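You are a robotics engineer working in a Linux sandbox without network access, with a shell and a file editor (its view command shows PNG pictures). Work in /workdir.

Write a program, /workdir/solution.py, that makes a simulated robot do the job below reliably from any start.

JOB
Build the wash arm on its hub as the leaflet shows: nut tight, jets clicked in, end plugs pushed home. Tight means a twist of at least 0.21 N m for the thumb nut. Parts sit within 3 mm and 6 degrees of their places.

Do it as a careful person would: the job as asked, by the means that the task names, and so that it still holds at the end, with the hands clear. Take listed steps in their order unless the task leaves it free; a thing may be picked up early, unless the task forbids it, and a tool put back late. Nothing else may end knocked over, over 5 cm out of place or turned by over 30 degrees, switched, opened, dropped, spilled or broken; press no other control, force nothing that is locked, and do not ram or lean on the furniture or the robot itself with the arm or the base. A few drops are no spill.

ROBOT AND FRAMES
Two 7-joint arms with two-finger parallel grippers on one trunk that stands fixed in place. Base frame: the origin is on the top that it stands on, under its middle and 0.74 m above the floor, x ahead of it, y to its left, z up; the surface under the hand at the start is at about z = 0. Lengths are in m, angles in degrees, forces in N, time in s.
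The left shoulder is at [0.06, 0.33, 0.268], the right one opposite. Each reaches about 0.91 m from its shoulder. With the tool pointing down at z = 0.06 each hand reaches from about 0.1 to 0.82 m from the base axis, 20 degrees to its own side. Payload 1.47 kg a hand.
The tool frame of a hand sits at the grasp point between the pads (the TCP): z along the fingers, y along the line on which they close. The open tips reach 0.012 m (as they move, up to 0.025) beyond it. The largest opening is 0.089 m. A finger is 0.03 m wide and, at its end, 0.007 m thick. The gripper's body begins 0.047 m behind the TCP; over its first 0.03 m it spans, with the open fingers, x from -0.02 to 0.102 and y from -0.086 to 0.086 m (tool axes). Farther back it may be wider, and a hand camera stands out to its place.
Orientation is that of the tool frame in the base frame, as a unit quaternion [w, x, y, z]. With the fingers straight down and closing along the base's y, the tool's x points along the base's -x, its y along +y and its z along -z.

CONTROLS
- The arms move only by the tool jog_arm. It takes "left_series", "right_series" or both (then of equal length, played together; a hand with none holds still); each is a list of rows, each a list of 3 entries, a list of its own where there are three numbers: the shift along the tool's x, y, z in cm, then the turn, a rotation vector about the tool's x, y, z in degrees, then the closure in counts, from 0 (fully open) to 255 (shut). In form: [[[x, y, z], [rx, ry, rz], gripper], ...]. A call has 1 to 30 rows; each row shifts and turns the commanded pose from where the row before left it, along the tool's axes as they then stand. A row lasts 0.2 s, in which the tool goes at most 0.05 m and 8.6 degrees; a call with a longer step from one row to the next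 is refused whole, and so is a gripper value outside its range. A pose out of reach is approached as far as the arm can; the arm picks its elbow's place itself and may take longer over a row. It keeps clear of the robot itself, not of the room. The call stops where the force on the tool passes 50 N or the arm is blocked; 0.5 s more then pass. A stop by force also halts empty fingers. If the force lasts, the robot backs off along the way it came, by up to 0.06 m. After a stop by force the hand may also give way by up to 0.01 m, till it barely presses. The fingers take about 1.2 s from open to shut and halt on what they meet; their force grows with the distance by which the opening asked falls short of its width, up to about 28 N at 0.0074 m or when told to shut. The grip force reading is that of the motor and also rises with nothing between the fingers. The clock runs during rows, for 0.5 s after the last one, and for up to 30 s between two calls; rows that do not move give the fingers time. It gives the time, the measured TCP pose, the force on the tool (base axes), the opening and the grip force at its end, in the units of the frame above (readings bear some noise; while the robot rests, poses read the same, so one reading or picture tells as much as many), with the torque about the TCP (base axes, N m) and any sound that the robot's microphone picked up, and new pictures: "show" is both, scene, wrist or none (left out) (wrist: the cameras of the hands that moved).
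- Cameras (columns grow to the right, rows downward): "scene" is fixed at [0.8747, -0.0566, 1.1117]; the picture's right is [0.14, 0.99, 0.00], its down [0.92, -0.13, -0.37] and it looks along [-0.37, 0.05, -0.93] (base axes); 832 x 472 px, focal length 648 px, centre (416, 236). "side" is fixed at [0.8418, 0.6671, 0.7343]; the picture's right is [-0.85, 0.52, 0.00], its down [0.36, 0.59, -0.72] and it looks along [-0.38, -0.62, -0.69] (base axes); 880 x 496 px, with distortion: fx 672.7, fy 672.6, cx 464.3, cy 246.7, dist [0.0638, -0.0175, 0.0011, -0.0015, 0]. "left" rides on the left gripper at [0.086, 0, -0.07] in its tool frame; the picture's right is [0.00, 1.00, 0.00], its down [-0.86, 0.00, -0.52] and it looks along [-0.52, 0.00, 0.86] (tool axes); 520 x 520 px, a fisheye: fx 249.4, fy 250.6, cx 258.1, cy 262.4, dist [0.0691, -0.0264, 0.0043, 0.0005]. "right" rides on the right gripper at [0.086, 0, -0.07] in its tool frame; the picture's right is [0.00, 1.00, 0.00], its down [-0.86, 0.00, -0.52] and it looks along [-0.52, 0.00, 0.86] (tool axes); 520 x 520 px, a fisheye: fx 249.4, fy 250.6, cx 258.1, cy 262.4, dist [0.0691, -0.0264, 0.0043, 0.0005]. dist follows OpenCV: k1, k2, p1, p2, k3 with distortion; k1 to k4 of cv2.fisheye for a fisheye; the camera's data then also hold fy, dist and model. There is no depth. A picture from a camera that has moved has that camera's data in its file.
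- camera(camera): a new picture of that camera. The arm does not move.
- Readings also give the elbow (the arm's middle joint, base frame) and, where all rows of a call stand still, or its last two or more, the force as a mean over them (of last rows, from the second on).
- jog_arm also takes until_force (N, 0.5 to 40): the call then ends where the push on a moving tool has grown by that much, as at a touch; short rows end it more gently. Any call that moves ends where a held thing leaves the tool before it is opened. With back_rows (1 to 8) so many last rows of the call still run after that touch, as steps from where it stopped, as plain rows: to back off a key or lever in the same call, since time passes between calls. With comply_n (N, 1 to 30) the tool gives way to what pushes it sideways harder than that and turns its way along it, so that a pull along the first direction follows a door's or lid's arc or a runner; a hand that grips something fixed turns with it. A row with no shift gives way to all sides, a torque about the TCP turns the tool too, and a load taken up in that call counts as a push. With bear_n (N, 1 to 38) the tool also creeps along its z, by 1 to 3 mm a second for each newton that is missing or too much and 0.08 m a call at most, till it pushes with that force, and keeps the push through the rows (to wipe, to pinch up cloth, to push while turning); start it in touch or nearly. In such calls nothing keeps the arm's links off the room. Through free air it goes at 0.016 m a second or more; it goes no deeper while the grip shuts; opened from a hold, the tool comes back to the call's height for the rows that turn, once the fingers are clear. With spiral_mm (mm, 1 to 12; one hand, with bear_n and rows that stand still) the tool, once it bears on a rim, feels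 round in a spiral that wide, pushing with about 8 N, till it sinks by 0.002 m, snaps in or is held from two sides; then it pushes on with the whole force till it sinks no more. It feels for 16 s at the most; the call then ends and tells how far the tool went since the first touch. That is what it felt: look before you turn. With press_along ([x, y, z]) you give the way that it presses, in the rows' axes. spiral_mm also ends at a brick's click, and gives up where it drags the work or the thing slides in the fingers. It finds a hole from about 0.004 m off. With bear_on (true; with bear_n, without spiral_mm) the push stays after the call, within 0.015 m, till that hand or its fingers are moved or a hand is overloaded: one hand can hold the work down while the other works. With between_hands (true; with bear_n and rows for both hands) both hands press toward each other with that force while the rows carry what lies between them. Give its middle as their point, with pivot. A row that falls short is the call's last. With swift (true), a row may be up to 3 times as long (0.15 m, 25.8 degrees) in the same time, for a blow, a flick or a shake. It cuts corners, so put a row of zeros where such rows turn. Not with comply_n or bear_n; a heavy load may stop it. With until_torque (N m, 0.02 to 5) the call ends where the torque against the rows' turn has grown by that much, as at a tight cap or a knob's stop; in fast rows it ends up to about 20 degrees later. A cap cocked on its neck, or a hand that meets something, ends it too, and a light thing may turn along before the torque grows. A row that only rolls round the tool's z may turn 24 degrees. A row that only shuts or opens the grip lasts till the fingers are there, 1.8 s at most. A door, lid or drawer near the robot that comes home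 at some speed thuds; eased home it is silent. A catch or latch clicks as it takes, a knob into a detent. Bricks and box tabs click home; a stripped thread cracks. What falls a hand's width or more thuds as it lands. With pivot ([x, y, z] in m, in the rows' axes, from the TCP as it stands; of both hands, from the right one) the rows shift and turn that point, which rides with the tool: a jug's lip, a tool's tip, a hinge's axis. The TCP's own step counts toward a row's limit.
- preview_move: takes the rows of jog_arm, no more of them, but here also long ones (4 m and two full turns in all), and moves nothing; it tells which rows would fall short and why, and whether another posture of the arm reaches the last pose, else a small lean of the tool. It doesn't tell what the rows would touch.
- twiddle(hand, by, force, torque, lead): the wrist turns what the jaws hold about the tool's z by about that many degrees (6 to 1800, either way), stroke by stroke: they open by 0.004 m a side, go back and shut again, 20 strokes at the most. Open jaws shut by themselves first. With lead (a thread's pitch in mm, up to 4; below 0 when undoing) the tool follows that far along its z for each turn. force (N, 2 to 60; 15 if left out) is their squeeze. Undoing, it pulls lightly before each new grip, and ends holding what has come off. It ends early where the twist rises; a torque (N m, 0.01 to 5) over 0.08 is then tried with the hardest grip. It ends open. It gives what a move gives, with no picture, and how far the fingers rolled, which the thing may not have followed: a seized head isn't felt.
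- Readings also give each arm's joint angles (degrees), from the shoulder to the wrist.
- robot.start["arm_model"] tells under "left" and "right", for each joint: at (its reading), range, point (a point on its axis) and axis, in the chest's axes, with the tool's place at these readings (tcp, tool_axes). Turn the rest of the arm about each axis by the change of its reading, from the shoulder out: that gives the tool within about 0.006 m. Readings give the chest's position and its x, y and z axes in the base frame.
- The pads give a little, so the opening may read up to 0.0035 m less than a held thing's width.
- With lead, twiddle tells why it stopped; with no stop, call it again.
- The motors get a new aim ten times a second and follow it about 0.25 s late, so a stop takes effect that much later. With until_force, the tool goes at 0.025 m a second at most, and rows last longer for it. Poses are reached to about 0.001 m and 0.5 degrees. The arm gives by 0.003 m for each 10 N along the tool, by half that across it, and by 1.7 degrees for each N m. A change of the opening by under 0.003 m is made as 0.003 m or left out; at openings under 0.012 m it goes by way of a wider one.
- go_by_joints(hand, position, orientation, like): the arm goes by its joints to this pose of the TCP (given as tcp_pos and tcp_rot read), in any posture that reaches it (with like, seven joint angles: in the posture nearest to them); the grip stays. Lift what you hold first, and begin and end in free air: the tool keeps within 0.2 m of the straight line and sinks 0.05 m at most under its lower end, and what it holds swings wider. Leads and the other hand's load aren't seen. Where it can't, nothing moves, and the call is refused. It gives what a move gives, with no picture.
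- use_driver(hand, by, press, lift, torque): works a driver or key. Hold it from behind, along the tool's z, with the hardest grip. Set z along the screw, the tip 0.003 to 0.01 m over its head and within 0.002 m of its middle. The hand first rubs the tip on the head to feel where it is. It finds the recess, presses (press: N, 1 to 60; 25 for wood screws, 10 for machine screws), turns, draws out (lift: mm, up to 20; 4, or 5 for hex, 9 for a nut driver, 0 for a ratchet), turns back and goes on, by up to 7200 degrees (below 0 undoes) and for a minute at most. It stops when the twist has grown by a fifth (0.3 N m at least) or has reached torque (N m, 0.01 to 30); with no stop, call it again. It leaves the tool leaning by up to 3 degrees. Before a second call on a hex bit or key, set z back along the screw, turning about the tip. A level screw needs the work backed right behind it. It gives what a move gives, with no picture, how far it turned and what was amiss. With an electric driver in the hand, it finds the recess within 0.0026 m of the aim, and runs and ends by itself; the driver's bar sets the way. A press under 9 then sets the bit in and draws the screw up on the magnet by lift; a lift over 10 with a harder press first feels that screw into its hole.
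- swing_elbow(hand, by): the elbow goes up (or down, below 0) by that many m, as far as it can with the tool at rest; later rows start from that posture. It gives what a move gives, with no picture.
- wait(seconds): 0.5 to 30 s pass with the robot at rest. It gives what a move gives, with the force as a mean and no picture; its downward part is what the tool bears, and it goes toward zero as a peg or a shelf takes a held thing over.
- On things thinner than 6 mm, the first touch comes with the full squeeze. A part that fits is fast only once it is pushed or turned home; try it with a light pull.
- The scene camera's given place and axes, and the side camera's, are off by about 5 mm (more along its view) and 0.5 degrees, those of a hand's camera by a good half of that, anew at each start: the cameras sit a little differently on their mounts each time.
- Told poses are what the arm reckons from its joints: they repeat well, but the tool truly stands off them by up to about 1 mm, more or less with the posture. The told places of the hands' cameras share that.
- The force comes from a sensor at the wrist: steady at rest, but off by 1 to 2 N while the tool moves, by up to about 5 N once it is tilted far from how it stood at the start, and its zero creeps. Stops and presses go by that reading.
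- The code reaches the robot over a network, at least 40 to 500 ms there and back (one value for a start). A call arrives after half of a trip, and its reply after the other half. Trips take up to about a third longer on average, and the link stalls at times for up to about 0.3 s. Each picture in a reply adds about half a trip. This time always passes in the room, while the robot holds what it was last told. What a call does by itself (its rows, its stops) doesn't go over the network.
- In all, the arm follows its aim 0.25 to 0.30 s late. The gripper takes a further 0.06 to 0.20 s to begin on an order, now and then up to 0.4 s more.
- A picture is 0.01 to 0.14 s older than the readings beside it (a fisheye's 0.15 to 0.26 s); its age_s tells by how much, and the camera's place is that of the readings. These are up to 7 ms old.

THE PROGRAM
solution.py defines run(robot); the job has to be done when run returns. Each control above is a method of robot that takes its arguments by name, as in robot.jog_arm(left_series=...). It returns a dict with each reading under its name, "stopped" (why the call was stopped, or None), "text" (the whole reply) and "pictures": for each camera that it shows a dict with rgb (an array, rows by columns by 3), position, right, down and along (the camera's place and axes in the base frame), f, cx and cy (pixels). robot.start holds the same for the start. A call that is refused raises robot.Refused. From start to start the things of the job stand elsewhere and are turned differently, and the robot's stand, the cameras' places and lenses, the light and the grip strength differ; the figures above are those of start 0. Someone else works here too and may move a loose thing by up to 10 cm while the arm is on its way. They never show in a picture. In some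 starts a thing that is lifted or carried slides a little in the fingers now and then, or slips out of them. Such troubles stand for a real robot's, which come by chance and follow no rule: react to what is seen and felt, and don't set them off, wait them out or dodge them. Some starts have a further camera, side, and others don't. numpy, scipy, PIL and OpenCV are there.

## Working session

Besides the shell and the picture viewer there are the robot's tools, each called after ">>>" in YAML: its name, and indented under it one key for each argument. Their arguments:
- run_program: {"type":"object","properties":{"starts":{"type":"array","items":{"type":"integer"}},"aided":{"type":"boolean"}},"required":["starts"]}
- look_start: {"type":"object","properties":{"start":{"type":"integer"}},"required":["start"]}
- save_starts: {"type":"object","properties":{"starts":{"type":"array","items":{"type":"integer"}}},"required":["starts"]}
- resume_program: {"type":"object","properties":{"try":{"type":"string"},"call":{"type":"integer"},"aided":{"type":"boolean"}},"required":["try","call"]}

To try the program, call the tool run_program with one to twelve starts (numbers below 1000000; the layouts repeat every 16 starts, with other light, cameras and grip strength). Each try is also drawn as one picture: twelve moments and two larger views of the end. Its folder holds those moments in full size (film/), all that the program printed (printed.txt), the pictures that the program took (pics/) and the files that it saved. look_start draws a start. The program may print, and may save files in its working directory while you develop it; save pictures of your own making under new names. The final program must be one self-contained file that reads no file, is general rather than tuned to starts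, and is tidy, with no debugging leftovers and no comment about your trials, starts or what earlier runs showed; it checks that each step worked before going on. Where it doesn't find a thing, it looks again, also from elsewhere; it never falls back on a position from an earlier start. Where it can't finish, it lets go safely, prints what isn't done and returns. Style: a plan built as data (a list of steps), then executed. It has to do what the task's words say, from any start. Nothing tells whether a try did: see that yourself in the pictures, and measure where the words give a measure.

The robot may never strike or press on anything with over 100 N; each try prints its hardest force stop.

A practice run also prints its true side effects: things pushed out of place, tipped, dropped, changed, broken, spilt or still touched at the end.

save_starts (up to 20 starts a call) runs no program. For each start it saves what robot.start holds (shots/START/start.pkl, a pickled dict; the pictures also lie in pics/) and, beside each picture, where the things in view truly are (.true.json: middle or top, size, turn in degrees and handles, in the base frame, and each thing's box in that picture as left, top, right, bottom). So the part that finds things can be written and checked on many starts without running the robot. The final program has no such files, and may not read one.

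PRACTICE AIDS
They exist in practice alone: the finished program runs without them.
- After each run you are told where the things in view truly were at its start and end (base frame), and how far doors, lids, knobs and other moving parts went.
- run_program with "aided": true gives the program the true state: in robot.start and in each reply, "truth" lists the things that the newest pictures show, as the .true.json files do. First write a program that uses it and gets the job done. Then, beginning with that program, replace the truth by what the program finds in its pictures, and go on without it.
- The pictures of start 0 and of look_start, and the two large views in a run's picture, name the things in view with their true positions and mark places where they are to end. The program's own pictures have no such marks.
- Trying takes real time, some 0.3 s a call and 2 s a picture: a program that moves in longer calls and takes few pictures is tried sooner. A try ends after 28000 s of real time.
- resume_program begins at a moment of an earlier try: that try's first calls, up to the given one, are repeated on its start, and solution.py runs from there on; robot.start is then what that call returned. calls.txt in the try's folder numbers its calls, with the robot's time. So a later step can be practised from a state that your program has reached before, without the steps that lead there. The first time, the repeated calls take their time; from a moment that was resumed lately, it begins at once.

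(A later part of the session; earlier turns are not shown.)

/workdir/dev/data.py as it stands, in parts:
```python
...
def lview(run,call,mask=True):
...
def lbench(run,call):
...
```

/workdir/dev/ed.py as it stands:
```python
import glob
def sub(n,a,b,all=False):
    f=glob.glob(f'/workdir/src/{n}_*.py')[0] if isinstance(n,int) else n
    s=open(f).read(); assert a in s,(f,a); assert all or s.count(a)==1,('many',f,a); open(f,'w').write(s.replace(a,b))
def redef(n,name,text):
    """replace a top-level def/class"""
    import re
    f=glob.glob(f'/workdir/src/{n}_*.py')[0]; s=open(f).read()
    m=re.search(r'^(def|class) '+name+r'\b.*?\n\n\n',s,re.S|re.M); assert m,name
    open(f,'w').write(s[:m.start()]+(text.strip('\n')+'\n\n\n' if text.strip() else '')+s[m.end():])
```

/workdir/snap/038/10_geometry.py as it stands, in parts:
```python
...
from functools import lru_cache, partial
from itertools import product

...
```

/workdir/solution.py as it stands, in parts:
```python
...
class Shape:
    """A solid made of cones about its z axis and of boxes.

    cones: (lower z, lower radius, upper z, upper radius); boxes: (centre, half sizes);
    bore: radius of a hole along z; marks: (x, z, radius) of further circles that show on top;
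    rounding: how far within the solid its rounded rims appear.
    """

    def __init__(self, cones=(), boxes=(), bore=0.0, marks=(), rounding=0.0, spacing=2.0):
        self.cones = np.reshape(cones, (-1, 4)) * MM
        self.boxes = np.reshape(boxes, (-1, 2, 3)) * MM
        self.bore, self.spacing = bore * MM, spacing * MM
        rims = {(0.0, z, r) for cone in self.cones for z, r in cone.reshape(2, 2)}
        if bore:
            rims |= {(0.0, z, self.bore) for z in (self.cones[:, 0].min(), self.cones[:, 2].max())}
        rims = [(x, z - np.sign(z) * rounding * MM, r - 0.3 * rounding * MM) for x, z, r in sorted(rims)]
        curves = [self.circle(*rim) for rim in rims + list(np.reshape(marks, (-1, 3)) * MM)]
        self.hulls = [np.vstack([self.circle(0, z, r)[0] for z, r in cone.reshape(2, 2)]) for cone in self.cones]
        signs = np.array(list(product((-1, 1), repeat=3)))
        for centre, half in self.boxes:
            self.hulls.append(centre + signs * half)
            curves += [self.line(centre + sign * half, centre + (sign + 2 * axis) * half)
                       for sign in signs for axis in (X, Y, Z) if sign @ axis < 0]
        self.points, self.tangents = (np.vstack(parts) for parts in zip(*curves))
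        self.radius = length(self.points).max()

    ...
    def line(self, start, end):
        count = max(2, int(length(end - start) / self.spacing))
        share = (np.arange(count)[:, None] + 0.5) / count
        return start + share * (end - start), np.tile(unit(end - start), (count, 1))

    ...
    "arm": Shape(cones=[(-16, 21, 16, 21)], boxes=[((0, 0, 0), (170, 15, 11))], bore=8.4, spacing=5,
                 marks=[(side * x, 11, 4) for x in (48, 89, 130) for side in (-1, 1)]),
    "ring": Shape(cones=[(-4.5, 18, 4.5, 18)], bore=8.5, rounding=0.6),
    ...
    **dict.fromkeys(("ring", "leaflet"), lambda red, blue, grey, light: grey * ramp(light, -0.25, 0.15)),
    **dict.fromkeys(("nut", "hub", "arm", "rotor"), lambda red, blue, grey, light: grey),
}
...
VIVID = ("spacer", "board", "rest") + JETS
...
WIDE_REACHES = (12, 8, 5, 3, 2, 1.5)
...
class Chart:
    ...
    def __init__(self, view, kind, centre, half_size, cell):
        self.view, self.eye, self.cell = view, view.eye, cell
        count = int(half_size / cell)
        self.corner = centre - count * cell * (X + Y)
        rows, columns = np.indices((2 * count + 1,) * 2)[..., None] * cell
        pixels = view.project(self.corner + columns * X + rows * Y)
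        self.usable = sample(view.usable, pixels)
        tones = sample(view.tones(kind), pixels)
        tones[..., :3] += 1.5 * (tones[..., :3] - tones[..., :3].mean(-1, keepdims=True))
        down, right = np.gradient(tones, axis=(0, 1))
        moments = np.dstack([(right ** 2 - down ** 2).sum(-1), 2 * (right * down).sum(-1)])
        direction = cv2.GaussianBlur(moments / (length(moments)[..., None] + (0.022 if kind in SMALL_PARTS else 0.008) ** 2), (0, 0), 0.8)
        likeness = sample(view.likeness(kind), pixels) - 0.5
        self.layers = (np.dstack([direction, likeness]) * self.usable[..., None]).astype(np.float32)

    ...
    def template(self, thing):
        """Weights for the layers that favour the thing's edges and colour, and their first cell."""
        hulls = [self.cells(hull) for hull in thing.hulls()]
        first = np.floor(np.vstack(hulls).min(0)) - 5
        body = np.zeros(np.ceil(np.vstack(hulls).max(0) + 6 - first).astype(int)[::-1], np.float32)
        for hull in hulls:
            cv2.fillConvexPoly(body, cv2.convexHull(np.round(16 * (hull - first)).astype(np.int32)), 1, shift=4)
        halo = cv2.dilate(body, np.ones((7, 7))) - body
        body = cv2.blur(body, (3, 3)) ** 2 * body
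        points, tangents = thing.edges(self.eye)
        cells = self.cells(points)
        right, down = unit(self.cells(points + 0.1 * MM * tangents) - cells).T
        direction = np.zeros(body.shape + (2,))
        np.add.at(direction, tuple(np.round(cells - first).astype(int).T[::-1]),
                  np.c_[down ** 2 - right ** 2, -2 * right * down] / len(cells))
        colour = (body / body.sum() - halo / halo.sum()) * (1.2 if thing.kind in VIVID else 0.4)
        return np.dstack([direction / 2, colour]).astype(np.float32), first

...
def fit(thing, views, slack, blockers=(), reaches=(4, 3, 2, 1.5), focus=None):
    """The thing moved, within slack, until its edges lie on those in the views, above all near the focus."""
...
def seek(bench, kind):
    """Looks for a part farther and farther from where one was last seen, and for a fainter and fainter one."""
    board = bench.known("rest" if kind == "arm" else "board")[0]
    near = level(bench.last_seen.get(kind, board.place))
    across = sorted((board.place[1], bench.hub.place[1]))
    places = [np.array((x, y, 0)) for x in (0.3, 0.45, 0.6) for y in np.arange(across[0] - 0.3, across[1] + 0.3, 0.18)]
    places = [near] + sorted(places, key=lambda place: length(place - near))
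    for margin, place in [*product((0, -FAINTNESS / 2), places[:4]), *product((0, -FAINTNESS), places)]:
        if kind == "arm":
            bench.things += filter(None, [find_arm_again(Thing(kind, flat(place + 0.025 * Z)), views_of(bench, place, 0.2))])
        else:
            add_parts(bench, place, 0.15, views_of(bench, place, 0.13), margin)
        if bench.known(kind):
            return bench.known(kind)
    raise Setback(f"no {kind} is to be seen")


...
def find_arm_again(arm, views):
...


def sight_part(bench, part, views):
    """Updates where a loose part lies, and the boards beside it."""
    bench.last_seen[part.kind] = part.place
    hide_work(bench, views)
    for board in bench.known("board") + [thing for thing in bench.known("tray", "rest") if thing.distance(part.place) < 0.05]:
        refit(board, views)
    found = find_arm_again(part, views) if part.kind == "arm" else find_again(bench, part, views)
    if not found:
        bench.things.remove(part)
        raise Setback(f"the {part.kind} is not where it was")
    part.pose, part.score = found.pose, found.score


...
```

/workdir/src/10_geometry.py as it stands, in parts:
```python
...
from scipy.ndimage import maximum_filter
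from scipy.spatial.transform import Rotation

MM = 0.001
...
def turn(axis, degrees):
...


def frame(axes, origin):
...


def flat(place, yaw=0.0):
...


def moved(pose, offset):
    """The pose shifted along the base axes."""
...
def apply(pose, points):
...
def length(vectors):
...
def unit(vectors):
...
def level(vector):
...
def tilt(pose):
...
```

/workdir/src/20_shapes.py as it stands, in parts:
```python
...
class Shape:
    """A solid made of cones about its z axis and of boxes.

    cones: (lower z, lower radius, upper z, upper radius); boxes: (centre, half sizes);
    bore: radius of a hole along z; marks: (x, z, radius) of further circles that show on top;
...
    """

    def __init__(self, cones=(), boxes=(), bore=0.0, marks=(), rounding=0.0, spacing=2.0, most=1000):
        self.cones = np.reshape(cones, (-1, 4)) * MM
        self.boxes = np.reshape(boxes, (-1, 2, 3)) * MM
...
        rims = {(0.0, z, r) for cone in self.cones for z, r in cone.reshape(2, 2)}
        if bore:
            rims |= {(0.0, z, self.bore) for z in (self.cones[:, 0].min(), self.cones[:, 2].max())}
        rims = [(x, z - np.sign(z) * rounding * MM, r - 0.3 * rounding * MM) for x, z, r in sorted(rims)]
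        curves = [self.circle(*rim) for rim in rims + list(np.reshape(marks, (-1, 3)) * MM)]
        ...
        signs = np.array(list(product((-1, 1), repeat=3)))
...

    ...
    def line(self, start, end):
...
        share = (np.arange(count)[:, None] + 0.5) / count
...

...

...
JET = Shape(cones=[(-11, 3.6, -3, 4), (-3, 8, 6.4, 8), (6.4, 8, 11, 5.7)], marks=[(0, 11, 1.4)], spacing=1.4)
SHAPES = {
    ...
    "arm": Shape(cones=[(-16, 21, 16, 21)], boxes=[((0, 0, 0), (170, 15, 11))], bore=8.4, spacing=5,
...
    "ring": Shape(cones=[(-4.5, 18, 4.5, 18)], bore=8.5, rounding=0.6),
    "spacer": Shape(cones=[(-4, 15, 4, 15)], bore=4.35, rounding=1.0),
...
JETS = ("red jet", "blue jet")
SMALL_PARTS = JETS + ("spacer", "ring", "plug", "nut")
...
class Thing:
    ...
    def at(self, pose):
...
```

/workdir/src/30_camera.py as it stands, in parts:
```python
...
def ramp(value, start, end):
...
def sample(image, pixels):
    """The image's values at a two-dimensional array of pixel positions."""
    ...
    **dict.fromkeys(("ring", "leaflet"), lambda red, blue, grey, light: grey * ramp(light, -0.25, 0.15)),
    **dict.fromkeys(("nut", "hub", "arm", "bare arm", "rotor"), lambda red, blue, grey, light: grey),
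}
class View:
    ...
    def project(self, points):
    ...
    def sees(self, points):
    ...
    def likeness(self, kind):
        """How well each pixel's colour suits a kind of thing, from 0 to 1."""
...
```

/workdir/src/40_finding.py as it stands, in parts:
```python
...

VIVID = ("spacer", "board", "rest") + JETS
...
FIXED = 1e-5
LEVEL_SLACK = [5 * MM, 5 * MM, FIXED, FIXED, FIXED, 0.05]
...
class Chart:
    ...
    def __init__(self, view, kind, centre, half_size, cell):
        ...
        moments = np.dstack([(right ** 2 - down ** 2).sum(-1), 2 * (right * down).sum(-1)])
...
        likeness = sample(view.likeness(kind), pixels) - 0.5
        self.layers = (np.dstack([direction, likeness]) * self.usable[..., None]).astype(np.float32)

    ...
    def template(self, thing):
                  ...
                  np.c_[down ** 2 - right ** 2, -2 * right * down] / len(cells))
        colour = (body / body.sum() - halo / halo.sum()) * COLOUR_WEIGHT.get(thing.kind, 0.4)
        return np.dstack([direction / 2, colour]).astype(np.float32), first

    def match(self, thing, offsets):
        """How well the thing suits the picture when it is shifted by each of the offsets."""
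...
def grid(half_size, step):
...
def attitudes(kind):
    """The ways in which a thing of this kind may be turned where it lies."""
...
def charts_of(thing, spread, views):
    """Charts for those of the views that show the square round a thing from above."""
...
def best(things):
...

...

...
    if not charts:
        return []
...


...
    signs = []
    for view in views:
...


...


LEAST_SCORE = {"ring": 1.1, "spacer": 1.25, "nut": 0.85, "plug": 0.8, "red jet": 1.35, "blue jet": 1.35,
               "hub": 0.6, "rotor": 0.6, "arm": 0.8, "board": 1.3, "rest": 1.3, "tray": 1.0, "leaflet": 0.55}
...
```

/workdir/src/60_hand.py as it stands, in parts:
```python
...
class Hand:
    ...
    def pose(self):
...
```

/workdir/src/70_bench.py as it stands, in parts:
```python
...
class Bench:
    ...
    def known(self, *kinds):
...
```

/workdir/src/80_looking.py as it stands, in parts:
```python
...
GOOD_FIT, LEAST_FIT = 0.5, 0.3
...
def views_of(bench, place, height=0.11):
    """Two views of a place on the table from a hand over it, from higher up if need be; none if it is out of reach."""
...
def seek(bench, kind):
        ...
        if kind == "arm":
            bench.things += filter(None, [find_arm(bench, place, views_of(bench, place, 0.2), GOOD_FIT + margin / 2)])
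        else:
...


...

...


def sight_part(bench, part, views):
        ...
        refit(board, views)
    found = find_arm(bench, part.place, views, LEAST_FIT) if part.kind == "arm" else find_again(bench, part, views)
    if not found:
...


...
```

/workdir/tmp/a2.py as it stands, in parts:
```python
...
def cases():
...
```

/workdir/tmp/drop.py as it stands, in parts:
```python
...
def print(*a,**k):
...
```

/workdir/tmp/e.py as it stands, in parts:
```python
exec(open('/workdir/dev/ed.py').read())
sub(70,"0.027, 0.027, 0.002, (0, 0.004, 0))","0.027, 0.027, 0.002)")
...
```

```bash
cd /workdir; export OMP_NUM_THREADS=1 OPENBLAS_NUM_THREADS=1; mkdir -p snap/038; cp src/* snap/038/; python3 - <<'E'
exec(open('/workdir/dev/ed.py').read())
sub(20,'''    rounding: how far within the solid its rounded rims appear.
''','''    rounding: how far within the solid its rounded rims appear; most: the most points on one straight edge.
''')
sub(20,'rounding=0.0, spacing=2.0):','rounding=0.0, spacing=2.0, most=1000):')
sub(20,'self.bore, self.spacing = bore * MM, spacing * MM','self.bore, self.spacing, self.most = bore * MM, spacing * MM, most')
sub(20,'count = max(2, int(length(end - start) / self.spacing))','count = int(np.clip(length(end - start) / self.spacing, 2, self.most))')
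sub(20,'''    "ring": Shape(cones''','''    "bare arm": Shape(cones=[(-16, 21, 16, 21)], boxes=[((0, 0, 0), (170, 15, 11))], bore=8.4, spacing=2.5, most=40),
    "ring": Shape(cones''')
sub(30,'("nut", "hub", "arm", "rotor")','("nut", "hub", "arm", "bare arm", "rotor")')
sub(40,'''        direction = cv2.GaussianBlur(moments / (length(moments)[..., None] + (0.022 if kind in SMALL_PARTS else 0.008) ** 2), (0, 0), 0.8)
''','''        faint = 0.022 if kind in (*SMALL_PARTS, "bare arm") else 0.008
        direction = cv2.GaussianBlur(moments / (length(moments)[..., None] + faint ** 2), (0, 0), 0.8)
''')
sub(40,'''VIVID = ("spacer", "board", "rest") + JETS
''','''VIVID = ("spacer", "board", "rest") + JETS
COLOUR_WEIGHT = {**dict.fromkeys(VIVID, 1.2), "bare arm": 0.0}
''')
sub(40,'(1.2 if thing.kind in VIVID else 0.4)','COLOUR_WEIGHT.get(thing.kind, 0.4)')
sub(40,'''LEAST_SCORE = {"ring"''','''def arm_guesses(near, spread, roll, views, count):
    """The likeliest grey strips in a square round a point for the wash arm, rolled about its length by that much."""
    def greyness(guess):
        line = apply(guess.pose, np.linspace(-0.16 * X, 0.16 * X))
        return np.mean([sample(view.likeness("arm"), view.project(line)[None])[0] + ~view.sees(line) > 0.5 for view in views])

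    charts = charts_of(Thing("bare arm", flat(near)), spread, views)
    if not charts:
        return []
    offsets = grid(spread, charts[0].cell)
    arms = [Thing("bare arm", frame(attitude @ turn(X, roll), near)) for attitude in attitudes("arm")]
    scores = np.mean([[chart.match(arm, offsets) for arm in arms] for chart in charts], axis=0)
    peaks = scores == maximum_filter(scores.reshape(len(arms), round(len(offsets) ** 0.5), -1), (5, 9, 9)).reshape(scores.shape)
    guesses = (arms[turning].at(moved(arms[turning].pose, offsets[place])) for turning, place in np.argwhere(peaks)[np.argsort(-scores[peaks])])
    return list(islice((guess for guess in guesses if greyness(guess) > 0.7), count))


def sign_of_holes(pose, views):
    """From 1, where the views show dark spots at the jet holes of a wash arm in this pose, to -1, where they show none."""
    places = apply(pose, np.array([[(hole + x, 0, 11) for hole in JET_HOLES] for x in (0, -3, 3, -14, 14)]) * MM)
    signs = []
    for view in views:
        light = np.log(sample(view.image, view.project(places)).mean(-1) + 0.04)
        facing = ramp(unit(view.eye - places[0]) @ pose[:3, 2], 0.15, 0.4) * view.sees(places[0])
        signs.append(facing * (2 * ramp(light[3:].min(0) - light[:3].min(0), 0.05, 0.35) - 1))
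    return np.mean(signs)


def fit_arm(guess, views):
    """The wash arm fitted to the views by its outline, and turned over if the jet holes say so."""
    found = fit(Thing("bare arm", guess.pose), views, [5 * MM] * 3 + [0.05] * 3, reaches=WIDE_REACHES[1:])
    upper, lower = (sign_of_holes(found.pose @ turn(X, roll), views) for roll in (0, 180))
    return Thing("arm", found.pose @ turn(X, 180 * (lower > upper + 0.05)), found.score + 0.2 * max(upper, lower, 0))


LEAST_SCORE = {"ring"''')
sub(20,'marks=[(side * x, 11, 4) for x in (48, 89, 130) for side in (-1, 1)]),','marks=[(x, 11, 4) for x in JET_HOLES]),')
sub(20,'''JET = Shape(''','''JET_HOLES = (48, 89, 130, -48, -89, -130)
JET = Shape(''')
redef(80,'find_arm_again','''
def find_arm(bench, near, views, least_score):
    """The wash arm near a place or on the hub's shaft, whichever way up it lies; else None."""
    guesses = [guess for roll in (0, 90) for guess in arm_guesses(level(near) + 0.022 * Z, 0.18, roll, views, 14)]
    guesses += [guess for height in (0.055, 0.08) for guess in arm_guesses(bench.hub.place + height * Z, 0.01, 0, views, 3)]
    fits = [fit_arm(guess, views) for guess in bench.known("arm") + guesses if views]
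    fits = [fit_arm(found, views) for found in sorted(fits, key=lambda found: -found.score)[:3]]
    return best(fits) if fits and best(fits).score > least_score else None
''')
sub(80,'find_arm_again(part, views) if','find_arm(bench, part.place, views, LEAST_FIT) if')
sub(80,'find_arm_again(Thing(kind, flat(place + 0.025 * Z)), views_of(bench, place, 0.2))','find_arm(bench, place, views_of(bench, place, 0.2), GOOD_FIT + margin / 2)')
s=open('/workdir/src/10_geometry.py').read(); print(s[:900])
E
sed -i 's/^from itertools import product/from itertools import islice, product/; s/^from scipy.spatial.transform import Rotation/from scipy.ndimage import maximum_filter\nfrom scipy.spatial.transform import Rotation/' src/10_geometry.py
cat > tmp/a4.py <<'E'
exec(open('/workdir/tmp/a2.py').read().split("if __name__=='__main__':\n")[0])
for run,a,b,t,near,d in list(cases())[int(sys.argv[1])::2]:
    V=[lview(run,k) for k in (a,b)]; t0=time.time(); bn=lbench(run,b); bn.things=[x for x in bn.things if x.kind!='arm']
    r=find_arm(bn,near,V,0)
    print(run[9:],b,f"t{t['tilt']} z{t['centre'][2]/MM:.0f} d{d/MM:.0f}: {r.score:.2f} e{length(r.place-t['centre'])/MM:.0f} t{tilt(r.pose):.0f}",f'{time.time()-t0:.0f}s',flush=True)
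E
python3 tmp/a4.py 0 > tmp/o1.txt 2>&1 & python3 tmp/a4.py 1 > tmp/o2.txt 2>&1; wait; cat tmp/o1.txt tmp/o2.txt | sort -k1,1n -k2,2n | paste - - 
```

```text
"""Builds the dishwasher wash arm on its hub, in the order of the leaflet.

Poses are 4 x 4 matrices in the base frame. Lengths are in metres and angles in degrees; the
tables of part sizes are in millimetres.
"""
from collections import Counter
from copy import copy
from dataclasses import dataclass, replace
from functools import lru_cache, partial
from itertools import product

import cv2
import numpy as np
from scipy.spatial.transform import Rotation

MM = 0.001
X, Y, Z = np.eye(3)


# ---------------------------------------------------------------- geometry

def shift(x=0.0, y=0.0, z=0.0):
    return frame(np.eye(3), (x, y, z))


def turn(axis, degrees):
    return frame(Rotation.from_rotvec(np.radians(degrees) * np.asarray(axis)).as_matrix(), (0, 0, 0))


def frame(axes, origin):
    pose = np.eye(4)
    pose[:3, :3], pose[:3, 3] = np.asarray(axes)[:3, :3], origin
    return pose



80 68 t178 z17 d57: 0.63 e1 t176 6s	80 86 t0 z29 d41: 0.94 e1 t3 6s
83 84 t94 z26 d37: 0.58 e1 t94 6s	83 87 t94 z26 d80: 0.40 e40 t94 6s
87 63 t90 z21 d12: 0.66 e4 t81 6s	87 66 t90 z21 d69: 0.58 e4 t82 6s
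93 69 t0 z29 d12: 0.89 e1 t3 6s	1204 65 t0 z16 d151: 0.63 e7 t30 6s
1204 68 t0 z16 d121: 0.63 e8 t23 6s	1204 74 t0 z16 d302: 0.45 e275 t155 6s
1204 86 t0 z16 d301: 0.43 e275 t155 6s	1205 69 t11 z82 d12: 0.84 e1 t11 6s
1205 72 t11 z82 d88: 0.87 e1 t11 6s	1205 88 t0 z55 d13: 0.79 e1 t1 6s
1205 91 t0 z55 d93: 0.81 e2 t5 6s	1205 210 t90 z21 d39: 0.67 e4 t94 6s
1206 63 t90 z22 d71: 0.82 e3 t83 6s	1206 70 t90 z22 d7: 0.75 e3 t99 6s
1210 70 t180 z16 d46: 0.65 e1 t178 6s	1210 86 t180 z16 d3: 0.64 e2 t177 6s
1211 70 t68 z31 d30: 0.37 e7 t87 6s	1211 73 t68 z31 d106: 0.39 e3 t174 6s
1211 82 t68 z31 d220: 0.40 e226 t94 6s	1211 85 t68 z31 d231: 0.38 e248 t91 6s
1215 64 t180 z16 d12: 0.62 e2 t176 6s	1215 82 t79 z24 d71: 0.75 e6 t101 6s
```

```bash
cd /workdir && ls && wc -l src/*.py && cat dev/build.sh
```

```text
dev
pics
runs
shots
snap
solution.py
src
start0
tmp
   124 src/10_geometry.py
   182 src/20_shapes.py
   187 src/30_camera.py
   277 src/40_finding.py
    87 src/50_kinematics.py
   217 src/60_hand.py
    98 src/70_bench.py
   436 src/75_planning.py
   354 src/80_looking.py
   327 src/85_skills.py
    65 src/90_plan.py
  2354 total
#!/bin/sh
cd /workdir; cat src/[0-9]*.py $@ > solution.py
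16:50 planner dry run OK on all tested layouts (fixed slant sign); Group/work() rotor fit; insert(); Lost
run 018 (8 starts, 55 min): stack+jets+click OK in 0,1,4; TODO plugs, go_by_joints refusals, upper arm blocked (1,7), 'no hand can get there' loops
## ctx5 began 17:46 Dec 31
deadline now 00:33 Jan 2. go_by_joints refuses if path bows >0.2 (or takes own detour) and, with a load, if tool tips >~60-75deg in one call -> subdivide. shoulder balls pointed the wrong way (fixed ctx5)
jet probe depth: miss = .5+.02r, hit = +7mm. single-view attitudes unreliable
## ctx6 began 19:04 Dec 31
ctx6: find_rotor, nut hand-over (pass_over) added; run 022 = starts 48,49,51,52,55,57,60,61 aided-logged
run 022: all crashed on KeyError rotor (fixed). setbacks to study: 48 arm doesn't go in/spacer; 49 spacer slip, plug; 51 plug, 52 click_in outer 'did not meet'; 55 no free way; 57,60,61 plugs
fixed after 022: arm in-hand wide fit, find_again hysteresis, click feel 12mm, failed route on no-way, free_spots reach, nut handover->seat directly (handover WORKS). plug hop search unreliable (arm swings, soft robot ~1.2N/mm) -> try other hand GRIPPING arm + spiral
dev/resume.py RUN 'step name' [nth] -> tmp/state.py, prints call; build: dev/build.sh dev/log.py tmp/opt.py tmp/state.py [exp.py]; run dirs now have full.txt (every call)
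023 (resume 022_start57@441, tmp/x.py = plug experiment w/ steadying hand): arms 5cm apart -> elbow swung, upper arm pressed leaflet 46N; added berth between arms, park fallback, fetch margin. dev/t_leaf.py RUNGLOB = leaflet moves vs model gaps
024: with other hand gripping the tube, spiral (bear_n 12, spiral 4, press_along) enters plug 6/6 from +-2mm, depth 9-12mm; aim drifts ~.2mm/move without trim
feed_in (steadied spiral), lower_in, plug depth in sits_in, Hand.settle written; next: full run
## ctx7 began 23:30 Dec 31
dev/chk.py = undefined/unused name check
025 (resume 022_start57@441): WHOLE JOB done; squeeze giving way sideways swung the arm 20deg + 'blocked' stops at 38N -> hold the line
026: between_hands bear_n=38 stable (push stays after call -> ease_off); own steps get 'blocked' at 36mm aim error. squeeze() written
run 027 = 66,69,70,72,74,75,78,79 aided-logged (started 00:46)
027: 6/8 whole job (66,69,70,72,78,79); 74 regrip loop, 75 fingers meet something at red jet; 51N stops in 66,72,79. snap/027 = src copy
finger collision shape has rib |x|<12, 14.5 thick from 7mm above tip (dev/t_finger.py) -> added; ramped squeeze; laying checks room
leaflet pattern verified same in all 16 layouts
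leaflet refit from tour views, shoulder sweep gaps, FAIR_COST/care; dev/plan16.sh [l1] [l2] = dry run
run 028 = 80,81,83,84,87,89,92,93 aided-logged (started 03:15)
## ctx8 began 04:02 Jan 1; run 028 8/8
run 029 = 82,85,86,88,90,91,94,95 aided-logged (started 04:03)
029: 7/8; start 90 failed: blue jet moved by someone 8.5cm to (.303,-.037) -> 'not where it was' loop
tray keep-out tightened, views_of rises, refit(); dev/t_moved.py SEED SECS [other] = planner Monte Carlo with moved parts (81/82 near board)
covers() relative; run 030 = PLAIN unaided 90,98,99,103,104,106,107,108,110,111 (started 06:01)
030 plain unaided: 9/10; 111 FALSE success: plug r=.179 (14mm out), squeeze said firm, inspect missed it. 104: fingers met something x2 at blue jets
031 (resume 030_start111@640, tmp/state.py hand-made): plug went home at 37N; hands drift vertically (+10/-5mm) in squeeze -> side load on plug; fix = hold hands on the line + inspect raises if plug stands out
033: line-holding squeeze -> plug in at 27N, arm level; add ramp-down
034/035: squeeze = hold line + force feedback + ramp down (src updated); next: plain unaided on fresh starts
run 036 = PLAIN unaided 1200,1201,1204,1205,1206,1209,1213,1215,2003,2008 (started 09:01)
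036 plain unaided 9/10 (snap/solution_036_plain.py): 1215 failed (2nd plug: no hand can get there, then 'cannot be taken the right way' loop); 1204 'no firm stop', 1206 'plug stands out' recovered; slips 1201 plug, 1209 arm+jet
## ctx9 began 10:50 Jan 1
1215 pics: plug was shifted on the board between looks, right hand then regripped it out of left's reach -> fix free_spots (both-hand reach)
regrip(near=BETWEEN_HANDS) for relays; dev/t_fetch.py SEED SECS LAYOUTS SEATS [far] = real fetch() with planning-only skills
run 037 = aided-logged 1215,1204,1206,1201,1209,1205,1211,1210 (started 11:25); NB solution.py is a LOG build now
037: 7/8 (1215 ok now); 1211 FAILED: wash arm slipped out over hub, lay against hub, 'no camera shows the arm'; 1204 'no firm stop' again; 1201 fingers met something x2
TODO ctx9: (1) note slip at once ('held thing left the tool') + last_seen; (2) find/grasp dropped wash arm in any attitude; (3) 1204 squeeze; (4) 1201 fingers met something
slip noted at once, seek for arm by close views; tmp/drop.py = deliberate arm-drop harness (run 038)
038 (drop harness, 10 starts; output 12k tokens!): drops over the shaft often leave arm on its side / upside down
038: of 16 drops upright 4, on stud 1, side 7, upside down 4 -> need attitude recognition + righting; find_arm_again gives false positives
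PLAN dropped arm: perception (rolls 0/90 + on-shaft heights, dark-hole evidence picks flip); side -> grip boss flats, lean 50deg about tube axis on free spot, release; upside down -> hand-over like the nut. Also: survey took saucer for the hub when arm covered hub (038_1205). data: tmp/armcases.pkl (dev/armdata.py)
```

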